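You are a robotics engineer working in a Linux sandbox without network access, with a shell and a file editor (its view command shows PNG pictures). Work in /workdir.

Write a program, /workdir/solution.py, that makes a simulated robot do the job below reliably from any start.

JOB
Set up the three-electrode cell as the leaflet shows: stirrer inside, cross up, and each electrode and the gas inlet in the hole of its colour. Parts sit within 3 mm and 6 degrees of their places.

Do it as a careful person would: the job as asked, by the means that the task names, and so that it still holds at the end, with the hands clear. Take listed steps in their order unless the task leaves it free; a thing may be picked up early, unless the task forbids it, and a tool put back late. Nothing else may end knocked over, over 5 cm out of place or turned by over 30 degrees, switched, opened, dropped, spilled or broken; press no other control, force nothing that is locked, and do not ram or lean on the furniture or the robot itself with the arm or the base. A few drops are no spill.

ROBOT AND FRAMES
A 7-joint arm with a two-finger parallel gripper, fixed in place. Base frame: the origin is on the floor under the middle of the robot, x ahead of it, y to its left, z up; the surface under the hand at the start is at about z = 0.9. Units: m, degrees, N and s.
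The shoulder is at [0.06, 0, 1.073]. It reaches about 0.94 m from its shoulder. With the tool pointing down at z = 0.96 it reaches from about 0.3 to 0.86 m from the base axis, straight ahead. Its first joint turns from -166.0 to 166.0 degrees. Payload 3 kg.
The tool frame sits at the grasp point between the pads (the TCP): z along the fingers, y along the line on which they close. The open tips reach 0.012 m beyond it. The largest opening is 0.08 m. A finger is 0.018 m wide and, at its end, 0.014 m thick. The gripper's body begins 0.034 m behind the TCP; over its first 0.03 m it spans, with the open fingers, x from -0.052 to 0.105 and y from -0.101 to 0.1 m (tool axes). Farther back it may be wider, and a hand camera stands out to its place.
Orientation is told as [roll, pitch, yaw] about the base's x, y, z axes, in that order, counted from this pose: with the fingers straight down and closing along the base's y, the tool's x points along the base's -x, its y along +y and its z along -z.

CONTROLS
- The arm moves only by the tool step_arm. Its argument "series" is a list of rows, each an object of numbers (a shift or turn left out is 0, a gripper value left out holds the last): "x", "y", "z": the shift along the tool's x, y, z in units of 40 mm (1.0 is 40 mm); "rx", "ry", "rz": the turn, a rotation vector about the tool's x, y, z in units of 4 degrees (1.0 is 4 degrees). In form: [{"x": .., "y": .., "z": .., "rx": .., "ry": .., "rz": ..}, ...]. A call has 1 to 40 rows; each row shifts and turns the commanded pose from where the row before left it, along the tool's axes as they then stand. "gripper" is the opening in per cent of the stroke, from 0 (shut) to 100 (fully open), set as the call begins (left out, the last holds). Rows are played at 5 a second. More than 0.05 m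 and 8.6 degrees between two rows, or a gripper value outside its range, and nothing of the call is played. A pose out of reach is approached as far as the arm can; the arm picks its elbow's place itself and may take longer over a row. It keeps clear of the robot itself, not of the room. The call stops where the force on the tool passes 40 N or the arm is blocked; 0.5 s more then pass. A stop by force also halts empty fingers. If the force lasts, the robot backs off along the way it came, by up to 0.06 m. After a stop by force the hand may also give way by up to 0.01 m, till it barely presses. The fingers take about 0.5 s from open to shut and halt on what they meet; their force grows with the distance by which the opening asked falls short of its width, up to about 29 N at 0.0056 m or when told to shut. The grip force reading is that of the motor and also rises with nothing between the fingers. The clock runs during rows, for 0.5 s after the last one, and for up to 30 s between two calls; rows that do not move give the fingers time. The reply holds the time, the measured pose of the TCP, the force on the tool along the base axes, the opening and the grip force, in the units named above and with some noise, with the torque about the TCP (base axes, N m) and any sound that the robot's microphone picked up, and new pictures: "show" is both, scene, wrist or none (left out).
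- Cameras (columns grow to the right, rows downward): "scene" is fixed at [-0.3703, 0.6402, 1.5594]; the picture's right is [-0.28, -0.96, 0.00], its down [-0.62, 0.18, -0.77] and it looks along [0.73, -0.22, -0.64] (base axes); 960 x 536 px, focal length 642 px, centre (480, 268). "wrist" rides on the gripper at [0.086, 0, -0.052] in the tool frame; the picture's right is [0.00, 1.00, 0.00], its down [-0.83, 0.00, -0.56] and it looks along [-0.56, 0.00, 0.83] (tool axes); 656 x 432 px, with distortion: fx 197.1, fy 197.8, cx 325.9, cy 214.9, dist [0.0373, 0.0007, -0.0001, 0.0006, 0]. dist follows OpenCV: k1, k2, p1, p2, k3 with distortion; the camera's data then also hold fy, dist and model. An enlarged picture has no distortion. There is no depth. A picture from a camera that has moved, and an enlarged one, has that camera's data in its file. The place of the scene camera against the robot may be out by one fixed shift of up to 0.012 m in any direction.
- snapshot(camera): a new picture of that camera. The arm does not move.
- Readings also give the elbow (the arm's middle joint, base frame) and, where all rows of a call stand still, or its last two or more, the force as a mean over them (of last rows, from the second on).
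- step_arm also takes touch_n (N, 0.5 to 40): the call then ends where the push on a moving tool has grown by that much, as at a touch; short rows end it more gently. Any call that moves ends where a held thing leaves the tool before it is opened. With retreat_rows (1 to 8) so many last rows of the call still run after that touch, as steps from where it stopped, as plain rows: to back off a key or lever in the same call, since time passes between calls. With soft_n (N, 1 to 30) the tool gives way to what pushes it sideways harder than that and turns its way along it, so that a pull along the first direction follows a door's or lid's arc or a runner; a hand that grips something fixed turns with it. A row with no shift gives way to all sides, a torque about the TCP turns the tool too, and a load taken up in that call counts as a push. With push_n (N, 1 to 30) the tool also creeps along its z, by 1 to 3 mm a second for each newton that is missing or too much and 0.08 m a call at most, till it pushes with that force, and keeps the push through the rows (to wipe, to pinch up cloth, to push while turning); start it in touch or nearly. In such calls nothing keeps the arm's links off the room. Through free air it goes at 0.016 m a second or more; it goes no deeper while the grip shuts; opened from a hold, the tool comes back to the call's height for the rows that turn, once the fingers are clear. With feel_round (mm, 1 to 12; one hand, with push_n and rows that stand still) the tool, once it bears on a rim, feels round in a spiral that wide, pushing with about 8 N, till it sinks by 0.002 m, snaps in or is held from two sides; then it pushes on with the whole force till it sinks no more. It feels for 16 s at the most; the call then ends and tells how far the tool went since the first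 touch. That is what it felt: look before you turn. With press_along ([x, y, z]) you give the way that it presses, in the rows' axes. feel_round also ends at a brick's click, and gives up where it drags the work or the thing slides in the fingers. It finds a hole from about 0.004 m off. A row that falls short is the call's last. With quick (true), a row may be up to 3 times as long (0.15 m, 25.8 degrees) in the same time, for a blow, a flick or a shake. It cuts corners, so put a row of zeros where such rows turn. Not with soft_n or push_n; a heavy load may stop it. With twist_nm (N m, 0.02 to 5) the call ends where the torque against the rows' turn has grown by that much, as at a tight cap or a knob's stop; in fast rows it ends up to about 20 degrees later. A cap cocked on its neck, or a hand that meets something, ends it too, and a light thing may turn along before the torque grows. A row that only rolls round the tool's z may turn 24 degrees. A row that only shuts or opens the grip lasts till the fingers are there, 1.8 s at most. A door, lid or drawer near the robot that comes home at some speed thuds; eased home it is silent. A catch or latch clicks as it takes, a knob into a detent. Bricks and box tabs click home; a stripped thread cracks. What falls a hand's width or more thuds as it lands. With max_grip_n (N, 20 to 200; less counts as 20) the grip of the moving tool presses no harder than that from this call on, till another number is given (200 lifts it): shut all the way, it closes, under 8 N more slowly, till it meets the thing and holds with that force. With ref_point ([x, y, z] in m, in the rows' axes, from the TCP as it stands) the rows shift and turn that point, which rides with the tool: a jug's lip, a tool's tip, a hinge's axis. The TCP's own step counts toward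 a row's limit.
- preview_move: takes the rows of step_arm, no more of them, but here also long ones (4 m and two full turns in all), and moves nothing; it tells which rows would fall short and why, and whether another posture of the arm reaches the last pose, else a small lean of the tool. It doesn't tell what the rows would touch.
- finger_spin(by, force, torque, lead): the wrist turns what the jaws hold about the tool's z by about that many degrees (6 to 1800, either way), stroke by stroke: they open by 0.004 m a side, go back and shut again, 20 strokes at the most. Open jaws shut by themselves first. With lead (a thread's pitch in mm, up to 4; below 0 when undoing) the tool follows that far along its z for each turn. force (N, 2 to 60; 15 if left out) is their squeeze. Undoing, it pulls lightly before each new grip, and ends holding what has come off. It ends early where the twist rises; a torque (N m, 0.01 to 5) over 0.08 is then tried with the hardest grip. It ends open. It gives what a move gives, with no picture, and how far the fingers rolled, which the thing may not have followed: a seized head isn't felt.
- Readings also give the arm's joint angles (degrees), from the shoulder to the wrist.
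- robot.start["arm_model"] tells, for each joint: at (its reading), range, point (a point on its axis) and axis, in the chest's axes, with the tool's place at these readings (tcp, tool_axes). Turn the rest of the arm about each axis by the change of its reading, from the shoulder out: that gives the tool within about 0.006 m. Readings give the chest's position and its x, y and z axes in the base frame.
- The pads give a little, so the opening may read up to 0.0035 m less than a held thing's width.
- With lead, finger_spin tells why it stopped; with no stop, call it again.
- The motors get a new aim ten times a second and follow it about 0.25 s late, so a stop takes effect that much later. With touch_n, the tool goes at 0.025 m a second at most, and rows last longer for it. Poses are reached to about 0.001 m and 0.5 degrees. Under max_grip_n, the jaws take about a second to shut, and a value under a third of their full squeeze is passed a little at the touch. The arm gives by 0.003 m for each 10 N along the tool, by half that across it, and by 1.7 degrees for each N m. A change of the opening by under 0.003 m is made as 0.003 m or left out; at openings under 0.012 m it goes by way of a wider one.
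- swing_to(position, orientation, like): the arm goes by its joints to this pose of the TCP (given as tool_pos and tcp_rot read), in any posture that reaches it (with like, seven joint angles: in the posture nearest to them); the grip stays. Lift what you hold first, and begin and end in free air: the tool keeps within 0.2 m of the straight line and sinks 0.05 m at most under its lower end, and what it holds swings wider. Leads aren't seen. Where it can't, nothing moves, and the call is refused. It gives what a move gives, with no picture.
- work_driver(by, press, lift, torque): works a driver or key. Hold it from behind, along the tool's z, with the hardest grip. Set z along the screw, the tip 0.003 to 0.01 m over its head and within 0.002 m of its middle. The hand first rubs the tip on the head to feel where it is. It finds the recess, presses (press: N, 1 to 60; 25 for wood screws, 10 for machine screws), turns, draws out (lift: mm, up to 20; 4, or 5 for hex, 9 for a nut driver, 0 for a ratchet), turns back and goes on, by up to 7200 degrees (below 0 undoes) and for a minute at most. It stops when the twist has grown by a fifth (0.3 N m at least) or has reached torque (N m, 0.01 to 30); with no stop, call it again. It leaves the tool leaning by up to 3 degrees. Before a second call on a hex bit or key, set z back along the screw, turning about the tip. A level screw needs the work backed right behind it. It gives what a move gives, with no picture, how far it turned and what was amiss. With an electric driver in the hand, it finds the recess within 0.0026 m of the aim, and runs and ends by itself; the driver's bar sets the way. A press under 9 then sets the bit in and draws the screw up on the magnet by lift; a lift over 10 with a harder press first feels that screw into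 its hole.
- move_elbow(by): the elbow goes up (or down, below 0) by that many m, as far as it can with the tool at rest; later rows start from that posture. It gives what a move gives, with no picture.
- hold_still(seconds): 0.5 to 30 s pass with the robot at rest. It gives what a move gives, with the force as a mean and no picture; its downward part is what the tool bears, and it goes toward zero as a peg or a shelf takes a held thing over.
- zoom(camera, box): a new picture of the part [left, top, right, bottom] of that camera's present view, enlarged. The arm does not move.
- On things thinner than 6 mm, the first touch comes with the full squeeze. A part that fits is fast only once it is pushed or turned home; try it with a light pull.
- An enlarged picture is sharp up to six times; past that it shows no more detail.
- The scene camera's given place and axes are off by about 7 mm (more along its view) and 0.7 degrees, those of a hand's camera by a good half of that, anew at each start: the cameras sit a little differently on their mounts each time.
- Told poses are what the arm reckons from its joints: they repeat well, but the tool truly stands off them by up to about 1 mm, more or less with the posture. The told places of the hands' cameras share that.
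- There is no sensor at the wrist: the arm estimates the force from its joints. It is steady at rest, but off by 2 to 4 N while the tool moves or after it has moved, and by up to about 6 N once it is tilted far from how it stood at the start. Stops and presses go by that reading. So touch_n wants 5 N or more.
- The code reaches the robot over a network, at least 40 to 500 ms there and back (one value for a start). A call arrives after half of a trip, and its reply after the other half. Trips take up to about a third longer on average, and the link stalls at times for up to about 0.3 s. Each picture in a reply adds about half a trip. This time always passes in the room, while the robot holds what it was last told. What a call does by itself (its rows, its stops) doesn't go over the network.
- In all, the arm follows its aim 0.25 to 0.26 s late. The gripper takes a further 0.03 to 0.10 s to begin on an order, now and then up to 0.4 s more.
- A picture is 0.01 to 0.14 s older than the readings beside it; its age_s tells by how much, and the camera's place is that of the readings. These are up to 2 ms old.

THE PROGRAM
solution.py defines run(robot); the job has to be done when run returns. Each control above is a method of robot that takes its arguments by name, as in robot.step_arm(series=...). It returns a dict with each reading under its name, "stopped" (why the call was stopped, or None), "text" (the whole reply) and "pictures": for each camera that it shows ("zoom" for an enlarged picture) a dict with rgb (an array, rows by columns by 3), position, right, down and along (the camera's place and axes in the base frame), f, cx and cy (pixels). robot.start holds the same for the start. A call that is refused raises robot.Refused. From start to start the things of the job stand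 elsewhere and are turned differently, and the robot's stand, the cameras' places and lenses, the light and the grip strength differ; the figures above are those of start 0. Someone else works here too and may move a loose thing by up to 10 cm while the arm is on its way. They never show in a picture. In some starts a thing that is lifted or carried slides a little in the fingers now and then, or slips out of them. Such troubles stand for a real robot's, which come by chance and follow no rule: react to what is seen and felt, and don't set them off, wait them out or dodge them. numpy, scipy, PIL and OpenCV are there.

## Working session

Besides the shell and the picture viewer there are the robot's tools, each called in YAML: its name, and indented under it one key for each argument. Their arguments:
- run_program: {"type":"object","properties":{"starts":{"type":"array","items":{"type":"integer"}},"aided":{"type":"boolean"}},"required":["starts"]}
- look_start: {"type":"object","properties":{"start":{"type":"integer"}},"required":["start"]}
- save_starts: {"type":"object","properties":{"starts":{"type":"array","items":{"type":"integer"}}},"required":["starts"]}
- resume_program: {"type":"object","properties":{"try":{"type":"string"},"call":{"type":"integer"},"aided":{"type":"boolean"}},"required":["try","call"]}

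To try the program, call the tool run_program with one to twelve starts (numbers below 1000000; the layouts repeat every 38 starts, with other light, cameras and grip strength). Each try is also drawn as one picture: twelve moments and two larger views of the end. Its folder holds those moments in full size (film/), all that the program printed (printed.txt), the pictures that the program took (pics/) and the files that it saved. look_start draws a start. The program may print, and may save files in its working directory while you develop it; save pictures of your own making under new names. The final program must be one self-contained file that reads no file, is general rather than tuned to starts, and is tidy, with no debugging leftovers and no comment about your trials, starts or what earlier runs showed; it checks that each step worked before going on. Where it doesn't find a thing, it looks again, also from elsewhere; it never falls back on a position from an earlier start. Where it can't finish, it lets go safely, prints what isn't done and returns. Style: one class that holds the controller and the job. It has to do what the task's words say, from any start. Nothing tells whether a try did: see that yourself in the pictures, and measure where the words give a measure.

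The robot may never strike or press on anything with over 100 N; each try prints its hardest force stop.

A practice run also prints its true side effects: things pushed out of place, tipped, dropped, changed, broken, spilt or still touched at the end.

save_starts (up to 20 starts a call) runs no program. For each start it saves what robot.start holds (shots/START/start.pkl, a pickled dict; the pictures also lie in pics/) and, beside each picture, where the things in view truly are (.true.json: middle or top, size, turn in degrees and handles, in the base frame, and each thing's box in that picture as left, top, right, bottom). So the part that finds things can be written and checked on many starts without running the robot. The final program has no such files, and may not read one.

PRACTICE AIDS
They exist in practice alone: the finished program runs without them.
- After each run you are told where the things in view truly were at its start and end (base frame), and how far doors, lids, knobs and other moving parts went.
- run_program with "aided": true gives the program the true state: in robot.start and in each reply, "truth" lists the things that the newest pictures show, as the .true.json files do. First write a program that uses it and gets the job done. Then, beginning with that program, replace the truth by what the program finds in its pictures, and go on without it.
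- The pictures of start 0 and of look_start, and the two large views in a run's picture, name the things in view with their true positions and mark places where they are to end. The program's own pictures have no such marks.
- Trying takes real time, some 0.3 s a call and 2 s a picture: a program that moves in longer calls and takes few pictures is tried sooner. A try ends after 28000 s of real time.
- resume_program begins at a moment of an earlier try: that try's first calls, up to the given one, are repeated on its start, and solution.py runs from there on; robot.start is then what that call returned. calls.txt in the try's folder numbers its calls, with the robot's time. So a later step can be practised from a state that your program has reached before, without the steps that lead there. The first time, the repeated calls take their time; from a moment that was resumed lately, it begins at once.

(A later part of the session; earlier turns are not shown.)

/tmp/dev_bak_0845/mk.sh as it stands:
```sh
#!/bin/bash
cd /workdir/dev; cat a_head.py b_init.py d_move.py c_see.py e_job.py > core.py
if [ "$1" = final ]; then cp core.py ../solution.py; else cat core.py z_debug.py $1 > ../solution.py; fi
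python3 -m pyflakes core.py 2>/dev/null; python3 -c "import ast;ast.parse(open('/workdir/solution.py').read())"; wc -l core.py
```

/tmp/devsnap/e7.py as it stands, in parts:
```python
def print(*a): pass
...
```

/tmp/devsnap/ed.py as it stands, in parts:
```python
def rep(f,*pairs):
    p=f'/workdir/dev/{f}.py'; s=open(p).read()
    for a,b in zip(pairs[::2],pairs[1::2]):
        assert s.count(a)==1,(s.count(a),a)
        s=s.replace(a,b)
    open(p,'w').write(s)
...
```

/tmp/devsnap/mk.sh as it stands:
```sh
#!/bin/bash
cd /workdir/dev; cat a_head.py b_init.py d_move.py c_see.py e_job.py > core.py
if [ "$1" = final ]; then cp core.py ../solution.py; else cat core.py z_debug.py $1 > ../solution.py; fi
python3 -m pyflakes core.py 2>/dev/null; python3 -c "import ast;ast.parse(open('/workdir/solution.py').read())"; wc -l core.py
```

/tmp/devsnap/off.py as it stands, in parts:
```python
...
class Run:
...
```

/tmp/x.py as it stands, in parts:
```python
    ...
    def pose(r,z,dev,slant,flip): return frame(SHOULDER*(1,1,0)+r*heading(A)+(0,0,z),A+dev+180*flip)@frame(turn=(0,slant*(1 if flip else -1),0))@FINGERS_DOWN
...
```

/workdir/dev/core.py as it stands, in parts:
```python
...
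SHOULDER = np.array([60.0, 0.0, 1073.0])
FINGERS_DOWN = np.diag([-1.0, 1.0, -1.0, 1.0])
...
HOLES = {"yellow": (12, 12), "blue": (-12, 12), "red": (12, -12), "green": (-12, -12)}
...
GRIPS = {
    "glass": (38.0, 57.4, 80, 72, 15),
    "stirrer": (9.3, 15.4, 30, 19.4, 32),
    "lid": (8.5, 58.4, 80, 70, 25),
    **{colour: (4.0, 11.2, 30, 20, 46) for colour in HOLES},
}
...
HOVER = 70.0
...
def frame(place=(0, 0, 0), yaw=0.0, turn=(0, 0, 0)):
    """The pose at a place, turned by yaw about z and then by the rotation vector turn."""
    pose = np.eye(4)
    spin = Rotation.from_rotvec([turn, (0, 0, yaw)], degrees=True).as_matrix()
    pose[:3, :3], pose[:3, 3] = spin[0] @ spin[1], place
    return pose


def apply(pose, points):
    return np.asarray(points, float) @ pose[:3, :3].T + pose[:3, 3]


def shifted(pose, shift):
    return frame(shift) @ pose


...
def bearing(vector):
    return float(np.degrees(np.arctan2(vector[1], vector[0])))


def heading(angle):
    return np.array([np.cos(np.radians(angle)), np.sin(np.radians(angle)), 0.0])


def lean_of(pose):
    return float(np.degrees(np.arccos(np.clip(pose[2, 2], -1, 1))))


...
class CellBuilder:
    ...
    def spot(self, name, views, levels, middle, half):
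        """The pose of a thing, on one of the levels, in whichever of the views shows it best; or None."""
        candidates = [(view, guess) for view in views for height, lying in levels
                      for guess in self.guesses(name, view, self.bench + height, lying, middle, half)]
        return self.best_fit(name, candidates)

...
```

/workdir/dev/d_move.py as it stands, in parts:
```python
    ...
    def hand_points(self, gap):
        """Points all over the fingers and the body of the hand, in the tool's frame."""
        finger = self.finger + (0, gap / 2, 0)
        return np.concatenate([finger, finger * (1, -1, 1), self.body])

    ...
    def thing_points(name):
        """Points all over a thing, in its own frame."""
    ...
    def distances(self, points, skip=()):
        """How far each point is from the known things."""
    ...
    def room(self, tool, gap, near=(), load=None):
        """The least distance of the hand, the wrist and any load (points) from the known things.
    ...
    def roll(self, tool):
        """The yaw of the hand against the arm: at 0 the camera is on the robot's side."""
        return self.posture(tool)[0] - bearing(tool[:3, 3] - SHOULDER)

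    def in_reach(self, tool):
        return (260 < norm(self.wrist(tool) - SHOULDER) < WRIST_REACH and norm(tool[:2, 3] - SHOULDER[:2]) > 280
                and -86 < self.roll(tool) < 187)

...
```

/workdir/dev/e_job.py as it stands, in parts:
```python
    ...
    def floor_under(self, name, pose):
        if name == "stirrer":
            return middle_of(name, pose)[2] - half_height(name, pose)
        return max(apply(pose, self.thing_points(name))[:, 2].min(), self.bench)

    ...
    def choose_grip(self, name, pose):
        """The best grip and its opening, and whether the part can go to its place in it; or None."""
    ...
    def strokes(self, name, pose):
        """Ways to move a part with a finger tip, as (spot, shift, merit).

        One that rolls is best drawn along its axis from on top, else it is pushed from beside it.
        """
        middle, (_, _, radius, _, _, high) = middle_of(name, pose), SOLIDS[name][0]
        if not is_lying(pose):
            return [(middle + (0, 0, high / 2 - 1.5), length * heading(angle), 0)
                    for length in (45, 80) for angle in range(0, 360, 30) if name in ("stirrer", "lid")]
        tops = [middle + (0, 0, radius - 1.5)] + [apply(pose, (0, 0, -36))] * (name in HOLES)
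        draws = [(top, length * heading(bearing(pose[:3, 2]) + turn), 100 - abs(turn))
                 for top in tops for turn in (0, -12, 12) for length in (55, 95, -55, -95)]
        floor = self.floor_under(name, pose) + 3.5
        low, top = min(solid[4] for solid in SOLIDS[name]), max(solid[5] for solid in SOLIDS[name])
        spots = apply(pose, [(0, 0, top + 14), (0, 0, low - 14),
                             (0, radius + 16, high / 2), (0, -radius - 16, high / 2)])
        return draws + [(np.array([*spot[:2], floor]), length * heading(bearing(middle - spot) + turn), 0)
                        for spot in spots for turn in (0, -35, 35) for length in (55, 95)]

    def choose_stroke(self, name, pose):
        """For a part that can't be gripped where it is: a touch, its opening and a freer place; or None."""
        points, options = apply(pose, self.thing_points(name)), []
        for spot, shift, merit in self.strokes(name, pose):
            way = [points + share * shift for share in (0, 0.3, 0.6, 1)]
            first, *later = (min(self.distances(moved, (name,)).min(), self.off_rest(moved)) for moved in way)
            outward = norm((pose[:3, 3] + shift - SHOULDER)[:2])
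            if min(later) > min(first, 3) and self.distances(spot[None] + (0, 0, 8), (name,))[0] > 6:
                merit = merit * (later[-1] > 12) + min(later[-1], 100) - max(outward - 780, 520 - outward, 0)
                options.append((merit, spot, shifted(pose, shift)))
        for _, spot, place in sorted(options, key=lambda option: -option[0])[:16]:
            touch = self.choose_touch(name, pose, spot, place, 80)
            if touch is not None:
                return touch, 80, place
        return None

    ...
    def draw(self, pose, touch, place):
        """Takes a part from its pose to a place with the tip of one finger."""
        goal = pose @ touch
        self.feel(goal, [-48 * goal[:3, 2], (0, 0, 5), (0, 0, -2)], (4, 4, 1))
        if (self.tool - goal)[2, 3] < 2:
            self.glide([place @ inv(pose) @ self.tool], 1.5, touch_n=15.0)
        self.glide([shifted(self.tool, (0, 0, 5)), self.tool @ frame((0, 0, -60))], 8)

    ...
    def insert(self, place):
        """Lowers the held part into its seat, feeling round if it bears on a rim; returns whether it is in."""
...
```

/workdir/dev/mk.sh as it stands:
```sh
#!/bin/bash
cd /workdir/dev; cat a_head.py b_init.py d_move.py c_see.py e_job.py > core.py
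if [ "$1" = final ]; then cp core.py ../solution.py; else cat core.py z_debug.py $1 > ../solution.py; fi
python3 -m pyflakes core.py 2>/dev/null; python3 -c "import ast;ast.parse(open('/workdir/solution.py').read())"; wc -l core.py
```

```bash
cd /workdir/dev; ls ../runs/079_start637/film; cat > t8.py <<'EOF'
from off import *
R=Run('079_start637'); c=R.c
ns=list(R.meta); n=264; m=R.meta[n]; c.poses=dict(m['poses']); c.tool=m['tool']
print({k:(p[:3,3].round(),round(bearing(p[:3,0])),round(lean_of(p))) for k,p in c.poses.items()})
P=c.poses['green']; print('axis',bearing(P[:3,2]))
c.done=['glass','stirrer','lid','yellow','blue','red']
for slant in (45,40,50,35,55,70,90,110):
    tips, width, opening, _, entry = GRIPS['green']
    floor=c.floor_under('green',P); height=tips+9*abs(heading(slant)).sum()
    for pitch,yaw in itertools.product({slant,-slant},(0,180)):
        pads = frame((0, 0, height), yaw) @ frame(turn=(0, pitch, 0))
        tool = P @ pads @ frame((0, 0, 3)) @ FINGERS_DOWN
        lowest = apply(tool, [(-9, 0, 12), (9, 0, 12)])[:, 2].min()
        tool = shifted(tool, (0, 0, max(floor + 1.5 - lowest, 0)))
        if tool[2,2]>-0.5: continue
        way = [tool @ frame((0, 0, -back)) for back in (0, 25, HOVER)]
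        per={k:round(c.distances(apply(tool,c.hand_points(30)),set(c.poses)-{k}).min()) for k in ('leaflet','stand','holder','lid','red','green')}
        print(slant,pitch,yaw,'roll',round(c.roll(tool)),'reach',[c.in_reach(w) for w in way],[round(c.room(w,30,('green',)),1) for w in way],per)
EOF
python3 t8.py
```

```text
00_0s.png
01_43s.png
02_86s.png
03_125s.png
04_179s.png
05_248s.png
06_381s.png
07_546s.png
08_738s.png
09_872s.png
10_1020s.png
11_1143s.png
{'leaflet': (array([453., 692., 900.]), -46, 62), 'stand': (array([429., 523., 900.]), 79, 0), 'holder': (array([593., 367., 900.]), -8, 0), 'glass': (array([429., 523., 930.]), 79, 0), 'stirrer': (array([429., 523., 934.]), 79, 0), 'lid': (array([429., 522., 984.]), 79, 0), 'yellow': (array([ 419.,  536., 1003.]), 79, 0), 'blue': (array([ 415.,  512., 1003.]), 79, 0), 'red': (array([ 443.,  532., 1003.]), 79, 0), 'green': (array([568., 523., 906.]), 113, 90)}
axis 112.7115785957291
45 -45 0 roll 66 reach [np.False_, np.False_, np.False_] [np.float64(0.0), np.float64(0.0), np.float64(0.0)] {'leaflet': 0, 'stand': 0, 'holder': 106, 'lid': 0, 'red': 7, 'green': 9}
45 45 180 roll -114 reach [np.False_, np.False_, np.False_] [np.float64(-34.4), np.float64(-16.7), np.float64(0.0)] {'leaflet': 0, 'stand': 0, 'holder': 106, 'lid': 0, 'red': 7, 'green': 9}
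40 40 180 roll -114 reach [np.False_, np.False_, np.False_] [np.float64(-44.2), np.float64(-28.1), np.float64(0.0)] {'leaflet': 0, 'stand': 0, 'holder': 106, 'lid': 0, 'red': 6, 'green': 9}
40 -40 0 roll 66 reach [np.False_, np.False_, np.False_] [np.float64(0.0), np.float64(0.0), np.float64(0.0)] {'leaflet': 0, 'stand': 0, 'holder': 106, 'lid': 0, 'red': 6, 'green': 9}
50 50 180 roll -114 reach [np.False_, np.False_, np.False_] [np.float64(-24.4), np.float64(-5.3), np.float64(0.0)] {'leaflet': 0, 'stand': 0, 'holder': 106, 'lid': 0, 'red': 3, 'green': 9}
50 -50 0 roll 66 reach [np.False_, np.False_, np.False_] [np.float64(0.0), np.float64(0.0), np.float64(0.0)] {'leaflet': 0, 'stand': 0, 'holder': 106, 'lid': 0, 'red': 3, 'green': 9}
35 35 180 roll -114 reach [np.False_, np.False_, np.False_] [np.float64(-53.6), np.float64(-39.2), np.float64(-13.4)] {'leaflet': 0, 'stand': 0, 'holder': 106, 'lid': 0, 'red': 6, 'green': 9}
35 -35 0 roll 66 reach [np.False_, np.False_, np.False_] [np.float64(-5.3), np.float64(0.0), np.float64(0.0)] {'leaflet': 0, 'stand': 0, 'holder': 106, 'lid': 0, 'red': 6, 'green': 9}
55 -55 0 roll 66 reach [True, np.False_, np.False_] [np.float64(0.0), np.float64(0.0), np.float64(0.0)] {'leaflet': 0, 'stand': 0, 'holder': 104, 'lid': 0, 'red': 5, 'green': 9}
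55 55 180 roll -114 reach [False, np.False_, np.False_] [np.float64(-14.3), np.float64(0.0), np.float64(0.0)] {'leaflet': 0, 'stand': 0, 'holder': 106, 'lid': 0, 'red': 5, 'green': 9}
70 -70 0 roll 66 reach [True, True, True] [np.float64(0.0), np.float64(0.0), np.float64(0.0)] {'leaflet': 0, 'stand': 0, 'holder': 75, 'lid': 0, 'red': 4, 'green': 9}
70 70 180 roll -114 reach [False, False, False] [np.float64(0.0), np.float64(0.0), np.float64(0.0)] {'leaflet': 0, 'stand': 0, 'holder': 98, 'lid': 0, 'red': 4, 'green': 9}
90 90 180 roll -114 reach [False, False, False] [np.float64(0.0), np.float64(0.0), np.float64(0.0)] {'leaflet': 0, 'stand': 4, 'holder': 78, 'lid': 0, 'red': 9, 'green': 9}
90 -90 0 roll 66 reach [True, True, True] [np.float64(0.0), np.float64(0.0), np.float64(0.0)] {'leaflet': 0, 'stand': 4, 'holder': 42, 'lid': 0, 'red': 9, 'green': 9}
110 -110 0 roll 66 reach [True, True, True] [np.float64(0.0), np.float64(1.1), np.float64(23.1)] {'leaflet': 0, 'stand': 13, 'holder': 22, 'lid': 9, 'red': 30, 'green': 9}
110 110 180 roll -114 reach [False, False, False] [np.float64(0.0), np.float64(1.1), np.float64(23.1)] {'leaflet': 0, 'stand': 13, 'holder': 45, 'lid': 9, 'red': 30, 'green': 9}
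```

View /workdir/runs/079_start637/film.png

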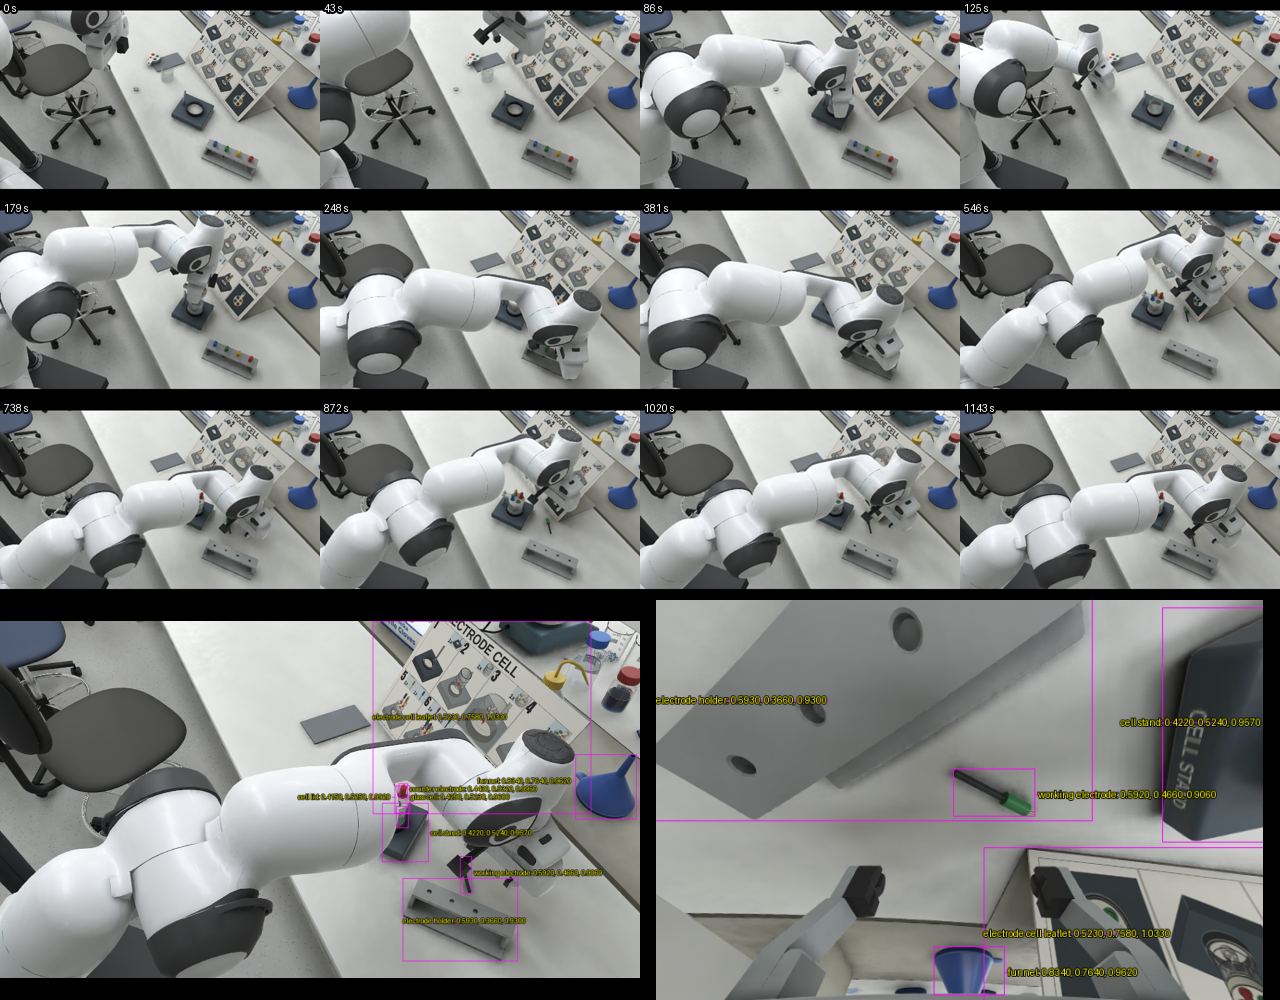

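```bash
cd /workdir/dev; cat > t8.py <<'EOF'
from off import *
R=Run('079_start637'); c=R.c
n=264; m=R.meta[n]; c.poses=dict(m['poses']); c.tool=m['tool']
P=c.poses['green']
c.done=['glass','stirrer','lid','yellow','blue','red']
t=time.process_time()
print('rows: y; cols: x')
for y in range(560,400,-20):
    row=''
    for x in range(480,740,20):
        Q=P.copy(); Q[:2,3]=x,y
        pts=apply(Q,c.thing_points('green'))
        if c.distances(pts,('green',)).min()<1: row+=' # '; continue
        g=c.choose_grip('green',Q)
        row+=' . ' if g is None else f'{round(180-lean_of(g[0])):3d}'
    print(y,row,flush=True)
print('   ',''.join(f'{x//10:3d}' for x in range(480,740,20)))
print(time.process_time()-t)
EOF
python3 t8.py
```

```text
rows: y; cols: x
560  #  #  .  .  #  #  #  #  #  #  .  .  . 
540  #  #  .  .  .  #  #  #  #  .  .  .  . 
520  #  #  .  .  .  .  #  #  . 110110 .  . 
500  #  #  .  .  . 110 90110110110110110 . 
480  #  #  .  .  .  90 90 90 90 90 90110 . 
460  #  .  .  .  .  .  .  .  .  90 90 90110
440  #  #  #  #  #  #  #  #  .  .  90 90 . 
420  #  #  #  #  #  #  #  #  #  #  70 .  . 
     48 50 52 54 56 58 60 62 64 66 68 70 72
5.246648594
```

```bash
cd /workdir/dev; cat ed.py; cat > /tmp/e.py <<'EOF'
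import sys; sys.path.insert(0,'/workdir/dev')
from ed import *
rep('e_job','''                 for top in tops for turn in (0, -12, 12) for length in (55, 95, -55, -95)]''',
'''                 for top in tops for turn in (0, -12, 12) for length in (35, 60, 95, -35, -60, -95)]''',
'''            outward = norm((pose[:3, 3] + shift - SHOULDER)[:2])
            if min(later) > min(first, 3) and self.distances(spot[None] + (0, 0, 8), (name,))[0] > 6:
                merit = merit * (later[-1] > 12) + min(later[-1], 100) - max(outward - 780, 520 - outward, 0)
                options.append((merit, spot, shifted(pose, shift)))
''','''            outward = norm((pose[:3, 3] + shift - SHOULDER)[:2])
            if min(later) > min(first, 3) and self.distances(spot[None] + (0, 0, 8), (name,))[0] > 6:
                free = all(self.choose_grip(name, shifted(pose, share * shift)) for share in (1, 0.9, 1.1))
                merit = merit * (free or first < 12 < later[-1]) + 200 * free + min(later[-1], 100)
                options.append((merit - max(outward - 780, 520 - outward, 0), spot, shifted(pose, shift)))
''')
EOF
python3 /tmp/e.py; cat > t8.py <<'EOF'
from off import *
R=Run('079_start637'); c=R.c
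c.done=['glass','stirrer','lid','yellow','blue','red']
for n in (10,26,44,61,78,95,264):
    m=R.meta[n]; c.poses=dict(m['poses']); c.tool=m['tool']; P=c.poses['green']
    t=time.process_time(); r=c.choose_stroke('green',P)
    print(n,P[:3,3].round(),round(bearing(P[:3,2])),None if r is None else ((r[2]-P)[:2,3].round(), 'slant',round(180-lean_of(P@r[0])), 'grip after', c.choose_grip('green',r[2]) is not None),round(time.process_time()-t,1))
EOF
python3 t8.py
```

```text
def rep(f,*pairs):
    p=f'/workdir/dev/{f}.py'; s=open(p).read()
    for a,b in zip(pairs[::2],pairs[1::2]):
        assert s.count(a)==1,(s.count(a),a)
        s=s.replace(a,b)
    open(p,'w').write(s)
def swap(f,start,end,new):
    p=f'/workdir/dev/{f}.py'; s=open(p).read(); a=s.index(start); b=s.index(end,a+1) if end else len(s)
    open(p,'w').write(s[:a]+new+s[b:])
10 [581. 549. 906.] 125 (array([ 23., -55.]), 'slant', 0, 'grip after', True) 12.7
26 [581. 549. 907.] 125 (array([ 55., -77.]), 'slant', 0, 'grip after', True) 8.2
44 [550. 574. 904.] 109 None 35.8
61 [549. 573. 906.] 111 (array([ 51., -80.]), 'slant', 0, 'grip after', True) 14.1
78 [567. 520. 906.] 110 (array([ 12., -33.]), 'slant', 0, 'grip after', True) 4.9
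95 [585. 469. 906.] 110 (array([-12.,  33.]), 'slant', 0, 'grip after', True) 4.2
264 [568. 523. 906.] 113 (array([ 14., -32.]), 'slant', 0, 'grip after', True) 5.1
```

```bash
cd /workdir/dev; ./mk.sh x15.py
```

```text
1577 core.py
```

resume_program:
  try: "075_start637"
  call: 258
  aided: true

```text
start 637: the program ran to its end; ended at 845 s after 165 calls; force stops 0; side effects: none; picture: runs/080_start637/film.png
truly, at the start (base frame, m): cell stand middle [0.422, 0.525, 0.957], turned 79.0 degrees; glass cell middle [0.265, 0.674, 0.93], turned -81.0 degrees; stirrer disc middle [0.156, 0.569, 0.907], turned -158.0 degrees; cell lid middle [0.161, 0.757, 0.915], turned 171.0 degrees; reference electrode middle [0.534, 0.374, 0.953], turned -8.0 degrees; working electrode middle [0.574, 0.369, 0.953], turned -8.0 degrees; gas inlet middle [0.613, 0.364, 0.954], turned -8.0 degrees; counter electrode middle [0.653, 0.358, 0.953], turned -8.0 degrees; lid rest middle [0.23, 0.782, 0.903], turned -45.0 degrees
truly, at the end (base frame, m): cell stand middle [0.422, 0.524, 0.957], turned 79.0 degrees; glass cell middle [0.429, 0.523, 0.96], turned -144.0 degrees; stirrer disc middle [0.428, 0.522, 0.94], turned 168.0 degrees; cell lid middle [0.414, 0.525, 0.992], turned 78.0 degrees; reference electrode middle [0.414, 0.513, 0.995], turned 46.0 degrees; working electrode middle [0.438, 0.509, 0.995], turned -159.0 degrees; gas inlet middle [0.42, 0.536, 0.996], turned 20.0 degrees; counter electrode middle [0.443, 0.532, 0.995], turned -55.0 degrees; electrode cell leaflet middle [0.523, 0.758, 1.033], turned -46.0 degrees; electrode holder middle [0.593, 0.366, 0.93], turned -8.0 degrees; lid rest middle [0.23, 0.782,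 0.903], turned -45.0 degrees
draw green [ 22.5 -55.7] 0.0 slant 6
draw green [ 26.2 -52.4] -0.0 slant 3
draw green [ 57.5 -76.8] 0.0 slant 3
draw green [-52.9  16.9] 0.0 slant 0
draw green [ 46.6 -82.4] 0.0 slant 3
draw green [ 49.4 -81. ] -0.0 slant 1
relay green
not in green
done green cpu 180 t 844 calls 164
```

```bash
cd /workdir/dev; grep -v "^  #" ../runs/080_start637/log.txt | head -120; grep -n -A7 "PRINT draw" ../runs/080_start637/log.txt | cut -c1-250 | head -60
```

```text
===== green
spot stand [2, 3, 4, 5] 4 ERR -0.1 1.3 0.2 a-0.1 lean 0.0/0
spot green [3, 5] 191 ERR -4.2 6.1 -35.8 lean 90.0/86
spot green [8] 11 ERR -4.7 6.5 -35.8 lean 90.0/86
grip green r 755 roll 8 slant 90 80 False room 5.4
spot green [10] 11 ERR -4.8 6.6 -35.8 lean 90.0/86
fit lying green [8, 10] share 0.95 moved [ 1.   0.7 -1.9] ERR -3.9 6.9 -37.3 lean 83.5/86
PRINT draw green [ 22.5 -55.7] 0.0 slant 6
===== green
spot stand [17, 18, 19, 20] 4 ERR 0.5 0.9 0.2 a-0.1 lean 0.0/0
spot green [17, 18, 19, 20] 14 ERR -2.7 7.0 -37.3 lean 83.5/87
spot green [23] 11 ERR -5.2 6.3 -36.0 lean 90.0/87
grip green r 754 roll 4 slant 90 80 False room 5.6
spot green [25] 11 ERR -4.7 7.1 -36.0 lean 90.0/87
fit lying green [23, 25] share 0.62 moved [ 0.5 -0.5 -0.3] ERR -4.0 5.4 -35.5 lean 86.8/87
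PRINT draw green [ 26.2 -52.4] -0.0 slant 3
===== green
spot stand [33, 34, 35, 36] 4 ERR 0.0 0.7 0.2 a-0.0 lean 0.0/0
spot green [33, 34, 35, 36] 14 ERR -3.7 6.0 -38.5 lean 86.8/90
spot green [39] 11 ERR -4.1 4.5 -37.8 lean 90.0/90
grip green r 750 roll 0 slant 90 80 False room 6.9
spot green [41] 11 ERR -3.8 3.9 -37.8 lean 90.0/90
fit lying green [39, 41] share 0.96 moved [ 0.4  1.2 -1.6] ERR -3.3 6.3 -40.7 lean 86.8/90
PRINT draw green [ 57.5 -76.8] 0.0 slant 3
===== green
spot stand [49, 50, 51, 52] 4 ERR 0.1 1.0 0.2 a-0.2 lean 0.0/0
spot green [49, 50, 51, 52] 14 ERR -3.0 6.5 -37.7 lean 86.8/87
spot green [55] 11 ERR -5.2 5.1 -37.7 lean 86.8/87
grip green r 752 roll 186 slant 87 80 False room 12.3
spot green [57] 11 ERR -6.4 5.1 -37.7 lean 86.8/87
fit lying green [55, 57] share 0.83 moved [ 0.1 -0.  -0. ] ERR -4.7 4.8 -36.5 lean 86.8/87
PRINT draw green [-52.9  16.9] 0.0 slant 0
===== green
spot stand [66, 67, 68, 69] 4 ERR 0.0 1.1 0.2 a-0.2 lean 0.0/0
spot green [66, 67, 68, 69] 14 ERR -3.8 6.3 -35.8 lean 90.0/87
spot green [72] 11 ERR -3.5 5.9 -35.8 lean 90.0/87
grip green r 755 roll 14 slant 90 80 False room 3.7
spot green [74] 11 ERR -4.0 6.2 -35.8 lean 90.0/87
fit lying green [72, 74] share 0.90 moved [ 0.4  0.4 -1. ] ERR -3.5 5.4 -35.7 lean 87.4/87
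PRINT draw green [ 46.6 -82.4] 0.0 slant 3
===== green
spot stand [82, 83, 84, 85] 4 ERR 0.1 1.1 0.2 a-0.1 lean 0.0/0
spot green [82, 83, 84, 85] 14 ERR -3.3 6.5 -35.7 lean 87.4/87
spot green [88] 11 ERR -3.6 5.7 -35.7 lean 87.4/87
grip green r 756 roll 14 slant 87 80 False room 2.1
spot green [90] 11 ERR -3.7 5.2 -35.7 lean 87.4/87
fit lying green [88, 90] share 0.84 moved [0.  0.  0.3] ERR -3.7 5.5 -35.6 lean 87.9/87
PRINT draw green [ 49.4 -81. ] -0.0 slant 1
===== green
spot stand [100, 101, 102, 103] 4 ERR 0.2 0.9 0.2 a-0.2 lean 0.0/0
spot green [100, 101, 102, 103] 4 ERR None
spot green [101, 103] 202 ERR -2.8 5.9 -38.8 lean 90.0/90
spot green [106] 11 ERR -3.0 5.3 -38.8 lean 90.0/90
grip green r 738 roll 79 slant 90 30 True room 11.0
spot green [108] 11 ERR -3.1 5.2 -38.8 lean 90.0/90
fit lying green [106, 108] share 0.94 moved [-0.1  0.1  0. ] ERR -3.1 5.2 -38.6 lean 90.4/90
see green 115 [ 0.  -0.1 -0.9] [ 0.  -2.1 -0. ] prior ERR -3.7 5.8 -38.6 lean 90.4/90
PRINT relay green
see green 118 [ 0.  -0.1  0.1] [ 0.  -0.1  0. ] prior ERR -0.0 6.7 -38.8 lean 89.9/89
===== green
spot stand [129, 130, 131, 132] 4 ERR -0.3 0.9 0.2 a-0.2 lean 0.0/0
spot green [129, 130, 131, 132] 24 ERR -1.1 7.8 -39.5 lean 90.0/90
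spot green [135] 11 ERR 0.4 6.7 -39.5 lean 90.0/90
grip green r 619 roll 14 slant 55 30 True room 19.3
spot green [137] 11 ERR -0.2 6.7 -39.5 lean 90.0/90
fit lying green [135, 137] share 0.89 moved [ 0.  -0.1  0.1] ERR -0.1 6.6 -38.5 lean 91.1/90
see green 144 [-0.4 -0.1  0.5] [-0.   0.7  0. ] prior ERR 0.9 7.6 -37.5 lean 91.1/89
see green 147 [-0.  -0.3  0. ] [ 0.  -0.1  0. ] prior ERR 0.8 -0.7 0.2 lean 0.5/2
PRINT not in green
see green 154 [ 0.  0. -0.] [-0.   0.2 -0. ] prior ERR 1.2 -0.2 0.8 lean 0.4/2
fit green [163] share 0.91 moved [ 0.1 -0.4  0. ] ERR -0.1 -0.7 0.8 lean 0.1/0
PRINT done green cpu 180 t 844 calls 164
12:PRINT draw green [ 22.5 -55.7] 0.0 slant 6
13-  #11 t432 rows 10 {'touch_n': 7.0} [645.  486.8 955.3] [-0.2, -0.2, 48.3] F [-0.4, 0.0, 0.1] w 0.0799 0.0  err [-0.8  1.1  0.2] [-0.  0.  0.]
14-  #12 t435 rows 12 {'touch_n': 7.0} [641.8 491.6 919.1] [0.0, -0.2, 48.3] F [-0.3, -0.3, 1.2] w 0.0799 0.1 stopped in row 12: the force on the tool changed by as much as was asked; the commanded pose now lies on the row's line, as far along as the
15-  #13 t437 rows 10  [641.4 491.5 979.3] [-0.2, -0.2, 48.3] F [0.0, 0.4, -0.8] w 0.0799 0.1  err [-0.1 -0.2  0.2] [-0.2 -0.   0. ]
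16-  #14 t439 rows 4 {'gripper': 100.0} [641.4 491.5 979.3] [-0.2, -0.2, 48.3] F [-0.1, 0.4, -0.9] w 0.0799 0.1 mean force: [-0.05, 0.36, -0.77]
17-  #15 t441 rows 7  [ 641.6  491.3 1049.9] [-0.2, -0.2, 48.3] F [-0.8, 0.0, -1.0] w 0.0799 0.0  err [0.2 0.5 0.6] [-0.  0.  0.]
18-===== green
19-  #16 t444 rows 10  [ 385.3  462.  1278. ] [0.0, 2.7, 54.8] F [0.0, -0.1, -0.4] w 0.0799 0.2  err [-0.7  0.8  0.1] [ 0.   0.3 -0.1]
--
29:PRINT draw green [ 26.2 -52.4] -0.0 slant 3
30-  #26 t502 rows 8 {'touch_n': 7.0} [637.2 483.4 960.6] [0.1, -0.2, 44.1] F [-0.3, -0.1, -0.2] w 0.0799 0.1  err [ 0.6 -0.2 -1.1] [ 0.  -0.   0.1]
31-  #27 t505 rows 12 {'touch_n': 7.0} [635.7 484.7 919.2] [0.1, -0.2, 44.1] F [-0.3, -0.3, 1.0] w 0.0799 0.0  err [0.1 0.5 0.4] [-0. -0. -0.]
32-  #28 t508 rows 9 {'touch_n': 7.0} [635.6 485.  918.4] [0.9, -0.4, 44.2] F [-0.9, 0.7, 1.0] w 0.0799 0.0 stopped in row 9: the force on the tool changed by as much as was asked; the commanded pose now lies on the row's line, as far along as the to
33-  #29 t510 rows 10  [635.7 484.  978.8] [0.7, -0.5, 44.1] F [0.1, -0.4, -0.8] w 0.0799 0.1  err [-0.2 -0.2  0.4] [-0.2  0.1 -0.1]
34-  #30 t512 rows 4 {'gripper': 100.0} [635.6 484.  978.7] [0.7, -0.5, 44.2] F [0.1, -0.4, -0.8] w 0.0799 0.0 mean force: [0.06, -0.38, -0.83]
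35-  #31 t514 rows 7  [ 636.5  482.8 1048.4] [0.7, -0.5, 44.1] F [-0.8, 0.2, 0.5] w 0.0799 0.0  err [ 0.4  0.6 -0.3] [-0.   0.  -0.1]
36-===== green
--
47:PRINT draw green [ 57.5 -76.8] 0.0 slant 3
48-  #42 t545 rows 9 {'touch_n': 7.0} [637.4 486.  959.3] [0.0, -0.3, 40.3] F [0.1, -0.6, 0.8] w 0.0799 0.0  err [ 0.5 -0.5 -0.2] [ 0. -0. -0.]
49-  #43 t548 rows 12 {'touch_n': 7.0} [635.6 486.2 918.9] [0.3, -0.4, 40.3] F [0.6, -1.6, 5.1] w 0.0799 0.0  err [-0.8  0.9  2.4] [0.3 0.1 0. ]
50-  #44 t550 rows 11 {'touch_n': 7.0} [636.  487.  918.8] [0.6, -0.4, 40.5] F [-0.5, -0.2, 1.1] w 0.0799 0.0 stopped in row 8: the force on the tool changed by as much as was asked; the commanded pose now lies on the row's line, as far along as the 
51-  #45 t553 rows 10  [635.4 486.6 978.2] [-0.2, -0.1, 40.1] F [-0.3, -0.5, -0.7] w 0.0799 0.1  err [-0.3 -0.7 -0.6] [-0.8 -0.3 -0.4]
52-  #46 t555 rows 4 {'gripper': 100.0} [635.4 486.6 978.1] [-0.2, -0.1, 40.1] F [-0.3, -0.6, -0.8] w 0.0799 0.1 mean force: [-0.31, -0.58, -0.74]
53-  #47 t557 rows 7  [ 635.2  486.9 1048.6] [-0.2, -0.1, 40.1] F [0.2, 0.2, 0.2] w 0.0799 0.1  err [ 0.2 -0.1  0.5] [-0.  0.  0.]
54-===== green
--
65:PRINT draw green [-52.9  16.9] 0.0 slant 0
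66-  #58 t603 rows 7 {'touch_n': 7.0} [651.9 465.  965.2] [-0.1, 0.1, -136.1] F [0.8, 0.7, 0.0] w 0.0799 0.1  err [-0.   0.5  0.2] [-0. -0.  0.]
67-  #59 t606 rows 12 {'touch_n': 7.0} [652.3 463.9 922.2] [-0.1, 0.1, -136.1] F [-1.4, 0.3, 0.6] w 0.0799 0.0  err [ 0.4 -0.6  0.2] [-0. -0.  0.]
68-  #60 t608 rows 9 {'touch_n': 7.0} [652.6 464.8 915.2] [-0.1, 0.1, -136.1] F [0.8, 0.2, -0.5] w 0.0799 0.1  err [-0.4 -0.2  0.2] [-0. -0.  0.]
69-  #61 t617 rows 39 {'touch_n': 15.0} [599.4 481.9 915.5] [-0.1, 0.1, -136.1] F [0.9, -0.4, -0.1] w 0.0799 0.1  err [-0.1  0.3  1.6] [0.  0.  0.1]
70-  #62 t619 rows 10  [599.  482.3 975.7] [-0.1, 0.1, -136.1] F [-0.1, -1.2, -0.1] w 0.0799 0.0  err [-0.1  0.7  0.2] [-0. -0.  0.]
71-  #63 t621 rows 4 {'gripper': 100.0} [599.  482.3 975.5] [-0.1, 0.1, -136.1] F [0.0, -1.2, -0.1] w 0.0799 0.0 mean force: [-0.02, -1.16, -0.07]
72-  #64 t623 rows 7  [ 599.4  481.5 1045.8] [-0.1, 0.1, -136.1] F [0.0, -0.9, -0.2] w 0.0799 0.0  err [ 0.1 -0.7  0.3] [-0. -0.  0.]
--
84:PRINT draw green [ 46.6 -82.4] 0.0 slant 3
85-  #75 t663 rows 8 {'touch_n': 7.0} [624.4 503.6 963. ] [-0.1, 0.0, 55.9] F [1.0, 1.3, -0.2] w 0.0799 0.0  err [-0.1 -0.9  0.3] [-0.   0.1  0.1]
86-  #76 t666 rows 12 {'touch_n': 7.0} [624.7 505.2 919.9] [-0.1, 0.0, 55.9] F [-0.6, -0.3, 1.8] w 0.0799 0.1  err [0.4 0.4 0.1] [-0. -0. -0.]
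87-  #77 t669 rows 9 {'touch_n': 7.0} [624.7 505.1 919.2] [0.0, 0.0, 55.9] F [0.8, -0.2, 1.5] w 0.0799 0.1 stopped in row 8: the force on the tool changed by as much as was asked; the commanded pose now lies on the row's line, as far along as the too
88-  #78 t672 rows 10  [624.1 504.9 979.2] [-0.2, 0.0, 55.9] F [0.3, 0.3, -0.4] w 0.0799 0.2  err [-0.5 -0.4  0. ] [-0.2  0.  -0. ]
89-  #79 t673 rows 4 {'gripper': 100.0} [624.1 504.9 979. ] [-0.2, 0.0, 55.9] F [0.4, 0.4, -0.3] w 0.0799 0.0 mean force: [0.33, 0.35, -0.39]
90-  #80 t675 rows 7  [ 624.5  504.2 1049. ] [-0.2, 0.0, 55.9] F [0.0, 0.3, 0.6] w 0.0799 0.1  err [-0.4  1.  -0. ] [ 0. -0. -0.]
91-===== green
--
102:PRINT draw green [ 49.4 -81. ] -0.0 slant 1
103-  #91 t712 rows 7 {'touch_n': 7.0} [622.3 504.7 965.3] [-0.2, -0.1, 55.8] F [0.4, -0.4, 0.1] w 0.0799 0.0  err [-0.2 -0.1 -0.1] [ 0. -0. -0.]
104-  #92 t716 rows 12 {'touch_n': 7.0} [622.2 504.5 922.7] [-0.2, -0.1, 55.8] F [-0.9, -0.4, 0.0] w 0.0799 0.0  err [-0.2 -0.5  0.3] [ 0. -0. -0.]
105-  #93 t718 rows 9 {'touch_n': 7.0} [622.7 504.8 919.3] [0.3, -0.3, 55.8] F [-1.3, -1.4, 5.1] w 0.0799 0.0  err [ 0.3 -0.2  3.9] [0.5 0.2 0. ]
106-  #94 t727 rows 40 {'touch_n': 15.0} [655.  453.8 918.3] [0.9, -0.4, 55.8] F [-0.7, 2.5, 3.5] w 0.0799 0.1 
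107-  #95 t732 rows 25 {'touch_n': 15.0} [674.8 424.4 918.3] [1.0, -0.4, 55.8] F [-0.8, 3.2, 5.5] w 0.0799 0.1  err [ 2.   1.7 -0.2] [ 0.2 -0.1 -0.1]
108-  #96 t735 rows 10  [676.  422.1 975.7] [0.4, -0.2, 55.9] F [-0.4, -0.3, 0.2] w 0.0799 0.0  err [-0.8  1.3 -2.6] [-0.6 -0.2  0.1]
109-  #97 t736 rows 4 {'gripper': 100.0} [675.9 422.1 975.6] [0.4, -0.2, 55.9] F [-0.5, -0.4, 0.1] w 0.0799 0.1 mean force: [-0.55, -0.42, 0.12]
```

View /workdir/runs/080_start637/film.png

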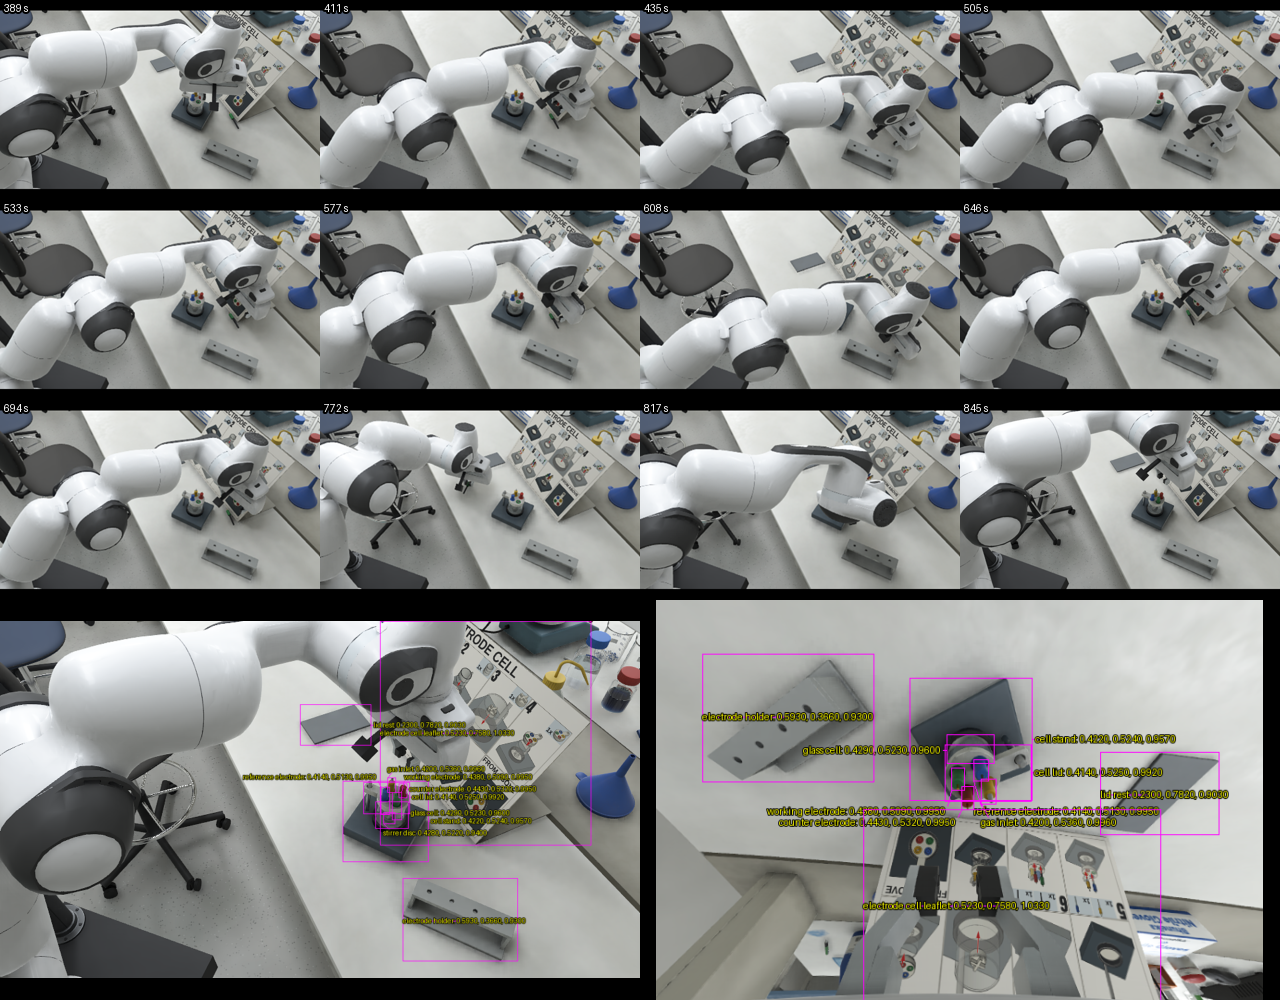

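```bash
cd /workdir/dev; cat > /tmp/e.py <<'EOF'
import sys; sys.path.insert(0,'/workdir/dev')
from ed import *
rep('e_job','''[apply(pose, (0, 0, -36))] * (name in HOLES)''','''[apply(pose, (0, 0, -36)) + (0, 0, 2)] * (name in HOLES)''',
'''        if (self.tool - goal)[2, 3] < 2:''','''        if (self.tool - goal)[2, 3] < 3.5:''')
EOF
python3 /tmp/e.py; ./mk.sh x15.py
```

```text
1577 core.py
```

resume_program:
  try: "075_start637"
  call: 258
  aided: true

```text
start 637: the program ran to its end; ended at 1159 s after 337 calls; force stops 0; side effects: none; picture: runs/081_start637/film.png
truly, at the start (base frame, m): cell stand middle [0.422, 0.525, 0.957], turned 79.0 degrees; glass cell middle [0.265, 0.674, 0.93], turned -81.0 degrees; stirrer disc middle [0.156, 0.569, 0.907], turned -158.0 degrees; cell lid middle [0.161, 0.757, 0.915], turned 171.0 degrees; reference electrode middle [0.534, 0.374, 0.953], turned -8.0 degrees; working electrode middle [0.574, 0.369, 0.953], turned -8.0 degrees; gas inlet middle [0.613, 0.364, 0.954], turned -8.0 degrees; counter electrode middle [0.653, 0.358, 0.953], turned -8.0 degrees; lid rest middle [0.23, 0.782, 0.903], turned -45.0 degrees
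truly, at the end (base frame, m): cell stand middle [0.422, 0.524, 0.957], turned 79.0 degrees; glass cell middle [0.429, 0.523, 0.96], turned -143.0 degrees; stirrer disc middle [0.428, 0.522, 0.94], turned 168.0 degrees; cell lid middle [0.414, 0.526, 0.992], turned 79.0 degrees; reference electrode middle [0.415, 0.514, 0.995], turned 47.0 degrees; working electrode middle [0.438, 0.509, 0.995], turned -95.0 degrees; gas inlet middle [0.419, 0.537, 0.996], turned 21.0 degrees; counter electrode middle [0.443, 0.533, 0.995], turned -54.0 degrees; electrode cell leaflet middle [0.523, 0.758, 1.033], turned -46.0 degrees; electrode holder middle [0.594, 0.366, 0.93], turned -8.0 degrees; lid rest middle [0.23, 0.782, 0.903], turned -45.0 degrees
draw green [ 22.7 -55.7] 0.0 slant 6
draw green [ 25.7 -54.2] -0.0 slant 0
draw green [ 57.2 -76.1] 0.0 slant 1
draw green [ 35.2 -48.5] 0.0 slant 5
draw green [ 58.3 -76. ] 0.0 slant 0
draw green [ 71.5 -62.3] 0.0 slant 1
draw green [ 36.7 -47.4] 0.0 slant 1
relay green
not in green
Trouble: no clear way for the arm.
not in green
Trouble: the working electrode does not sit in its place.
draw green [-31.4 -88.7] 0.0 slant 30
relay green
not in green
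done green cpu 201 t 1158 calls 336
```

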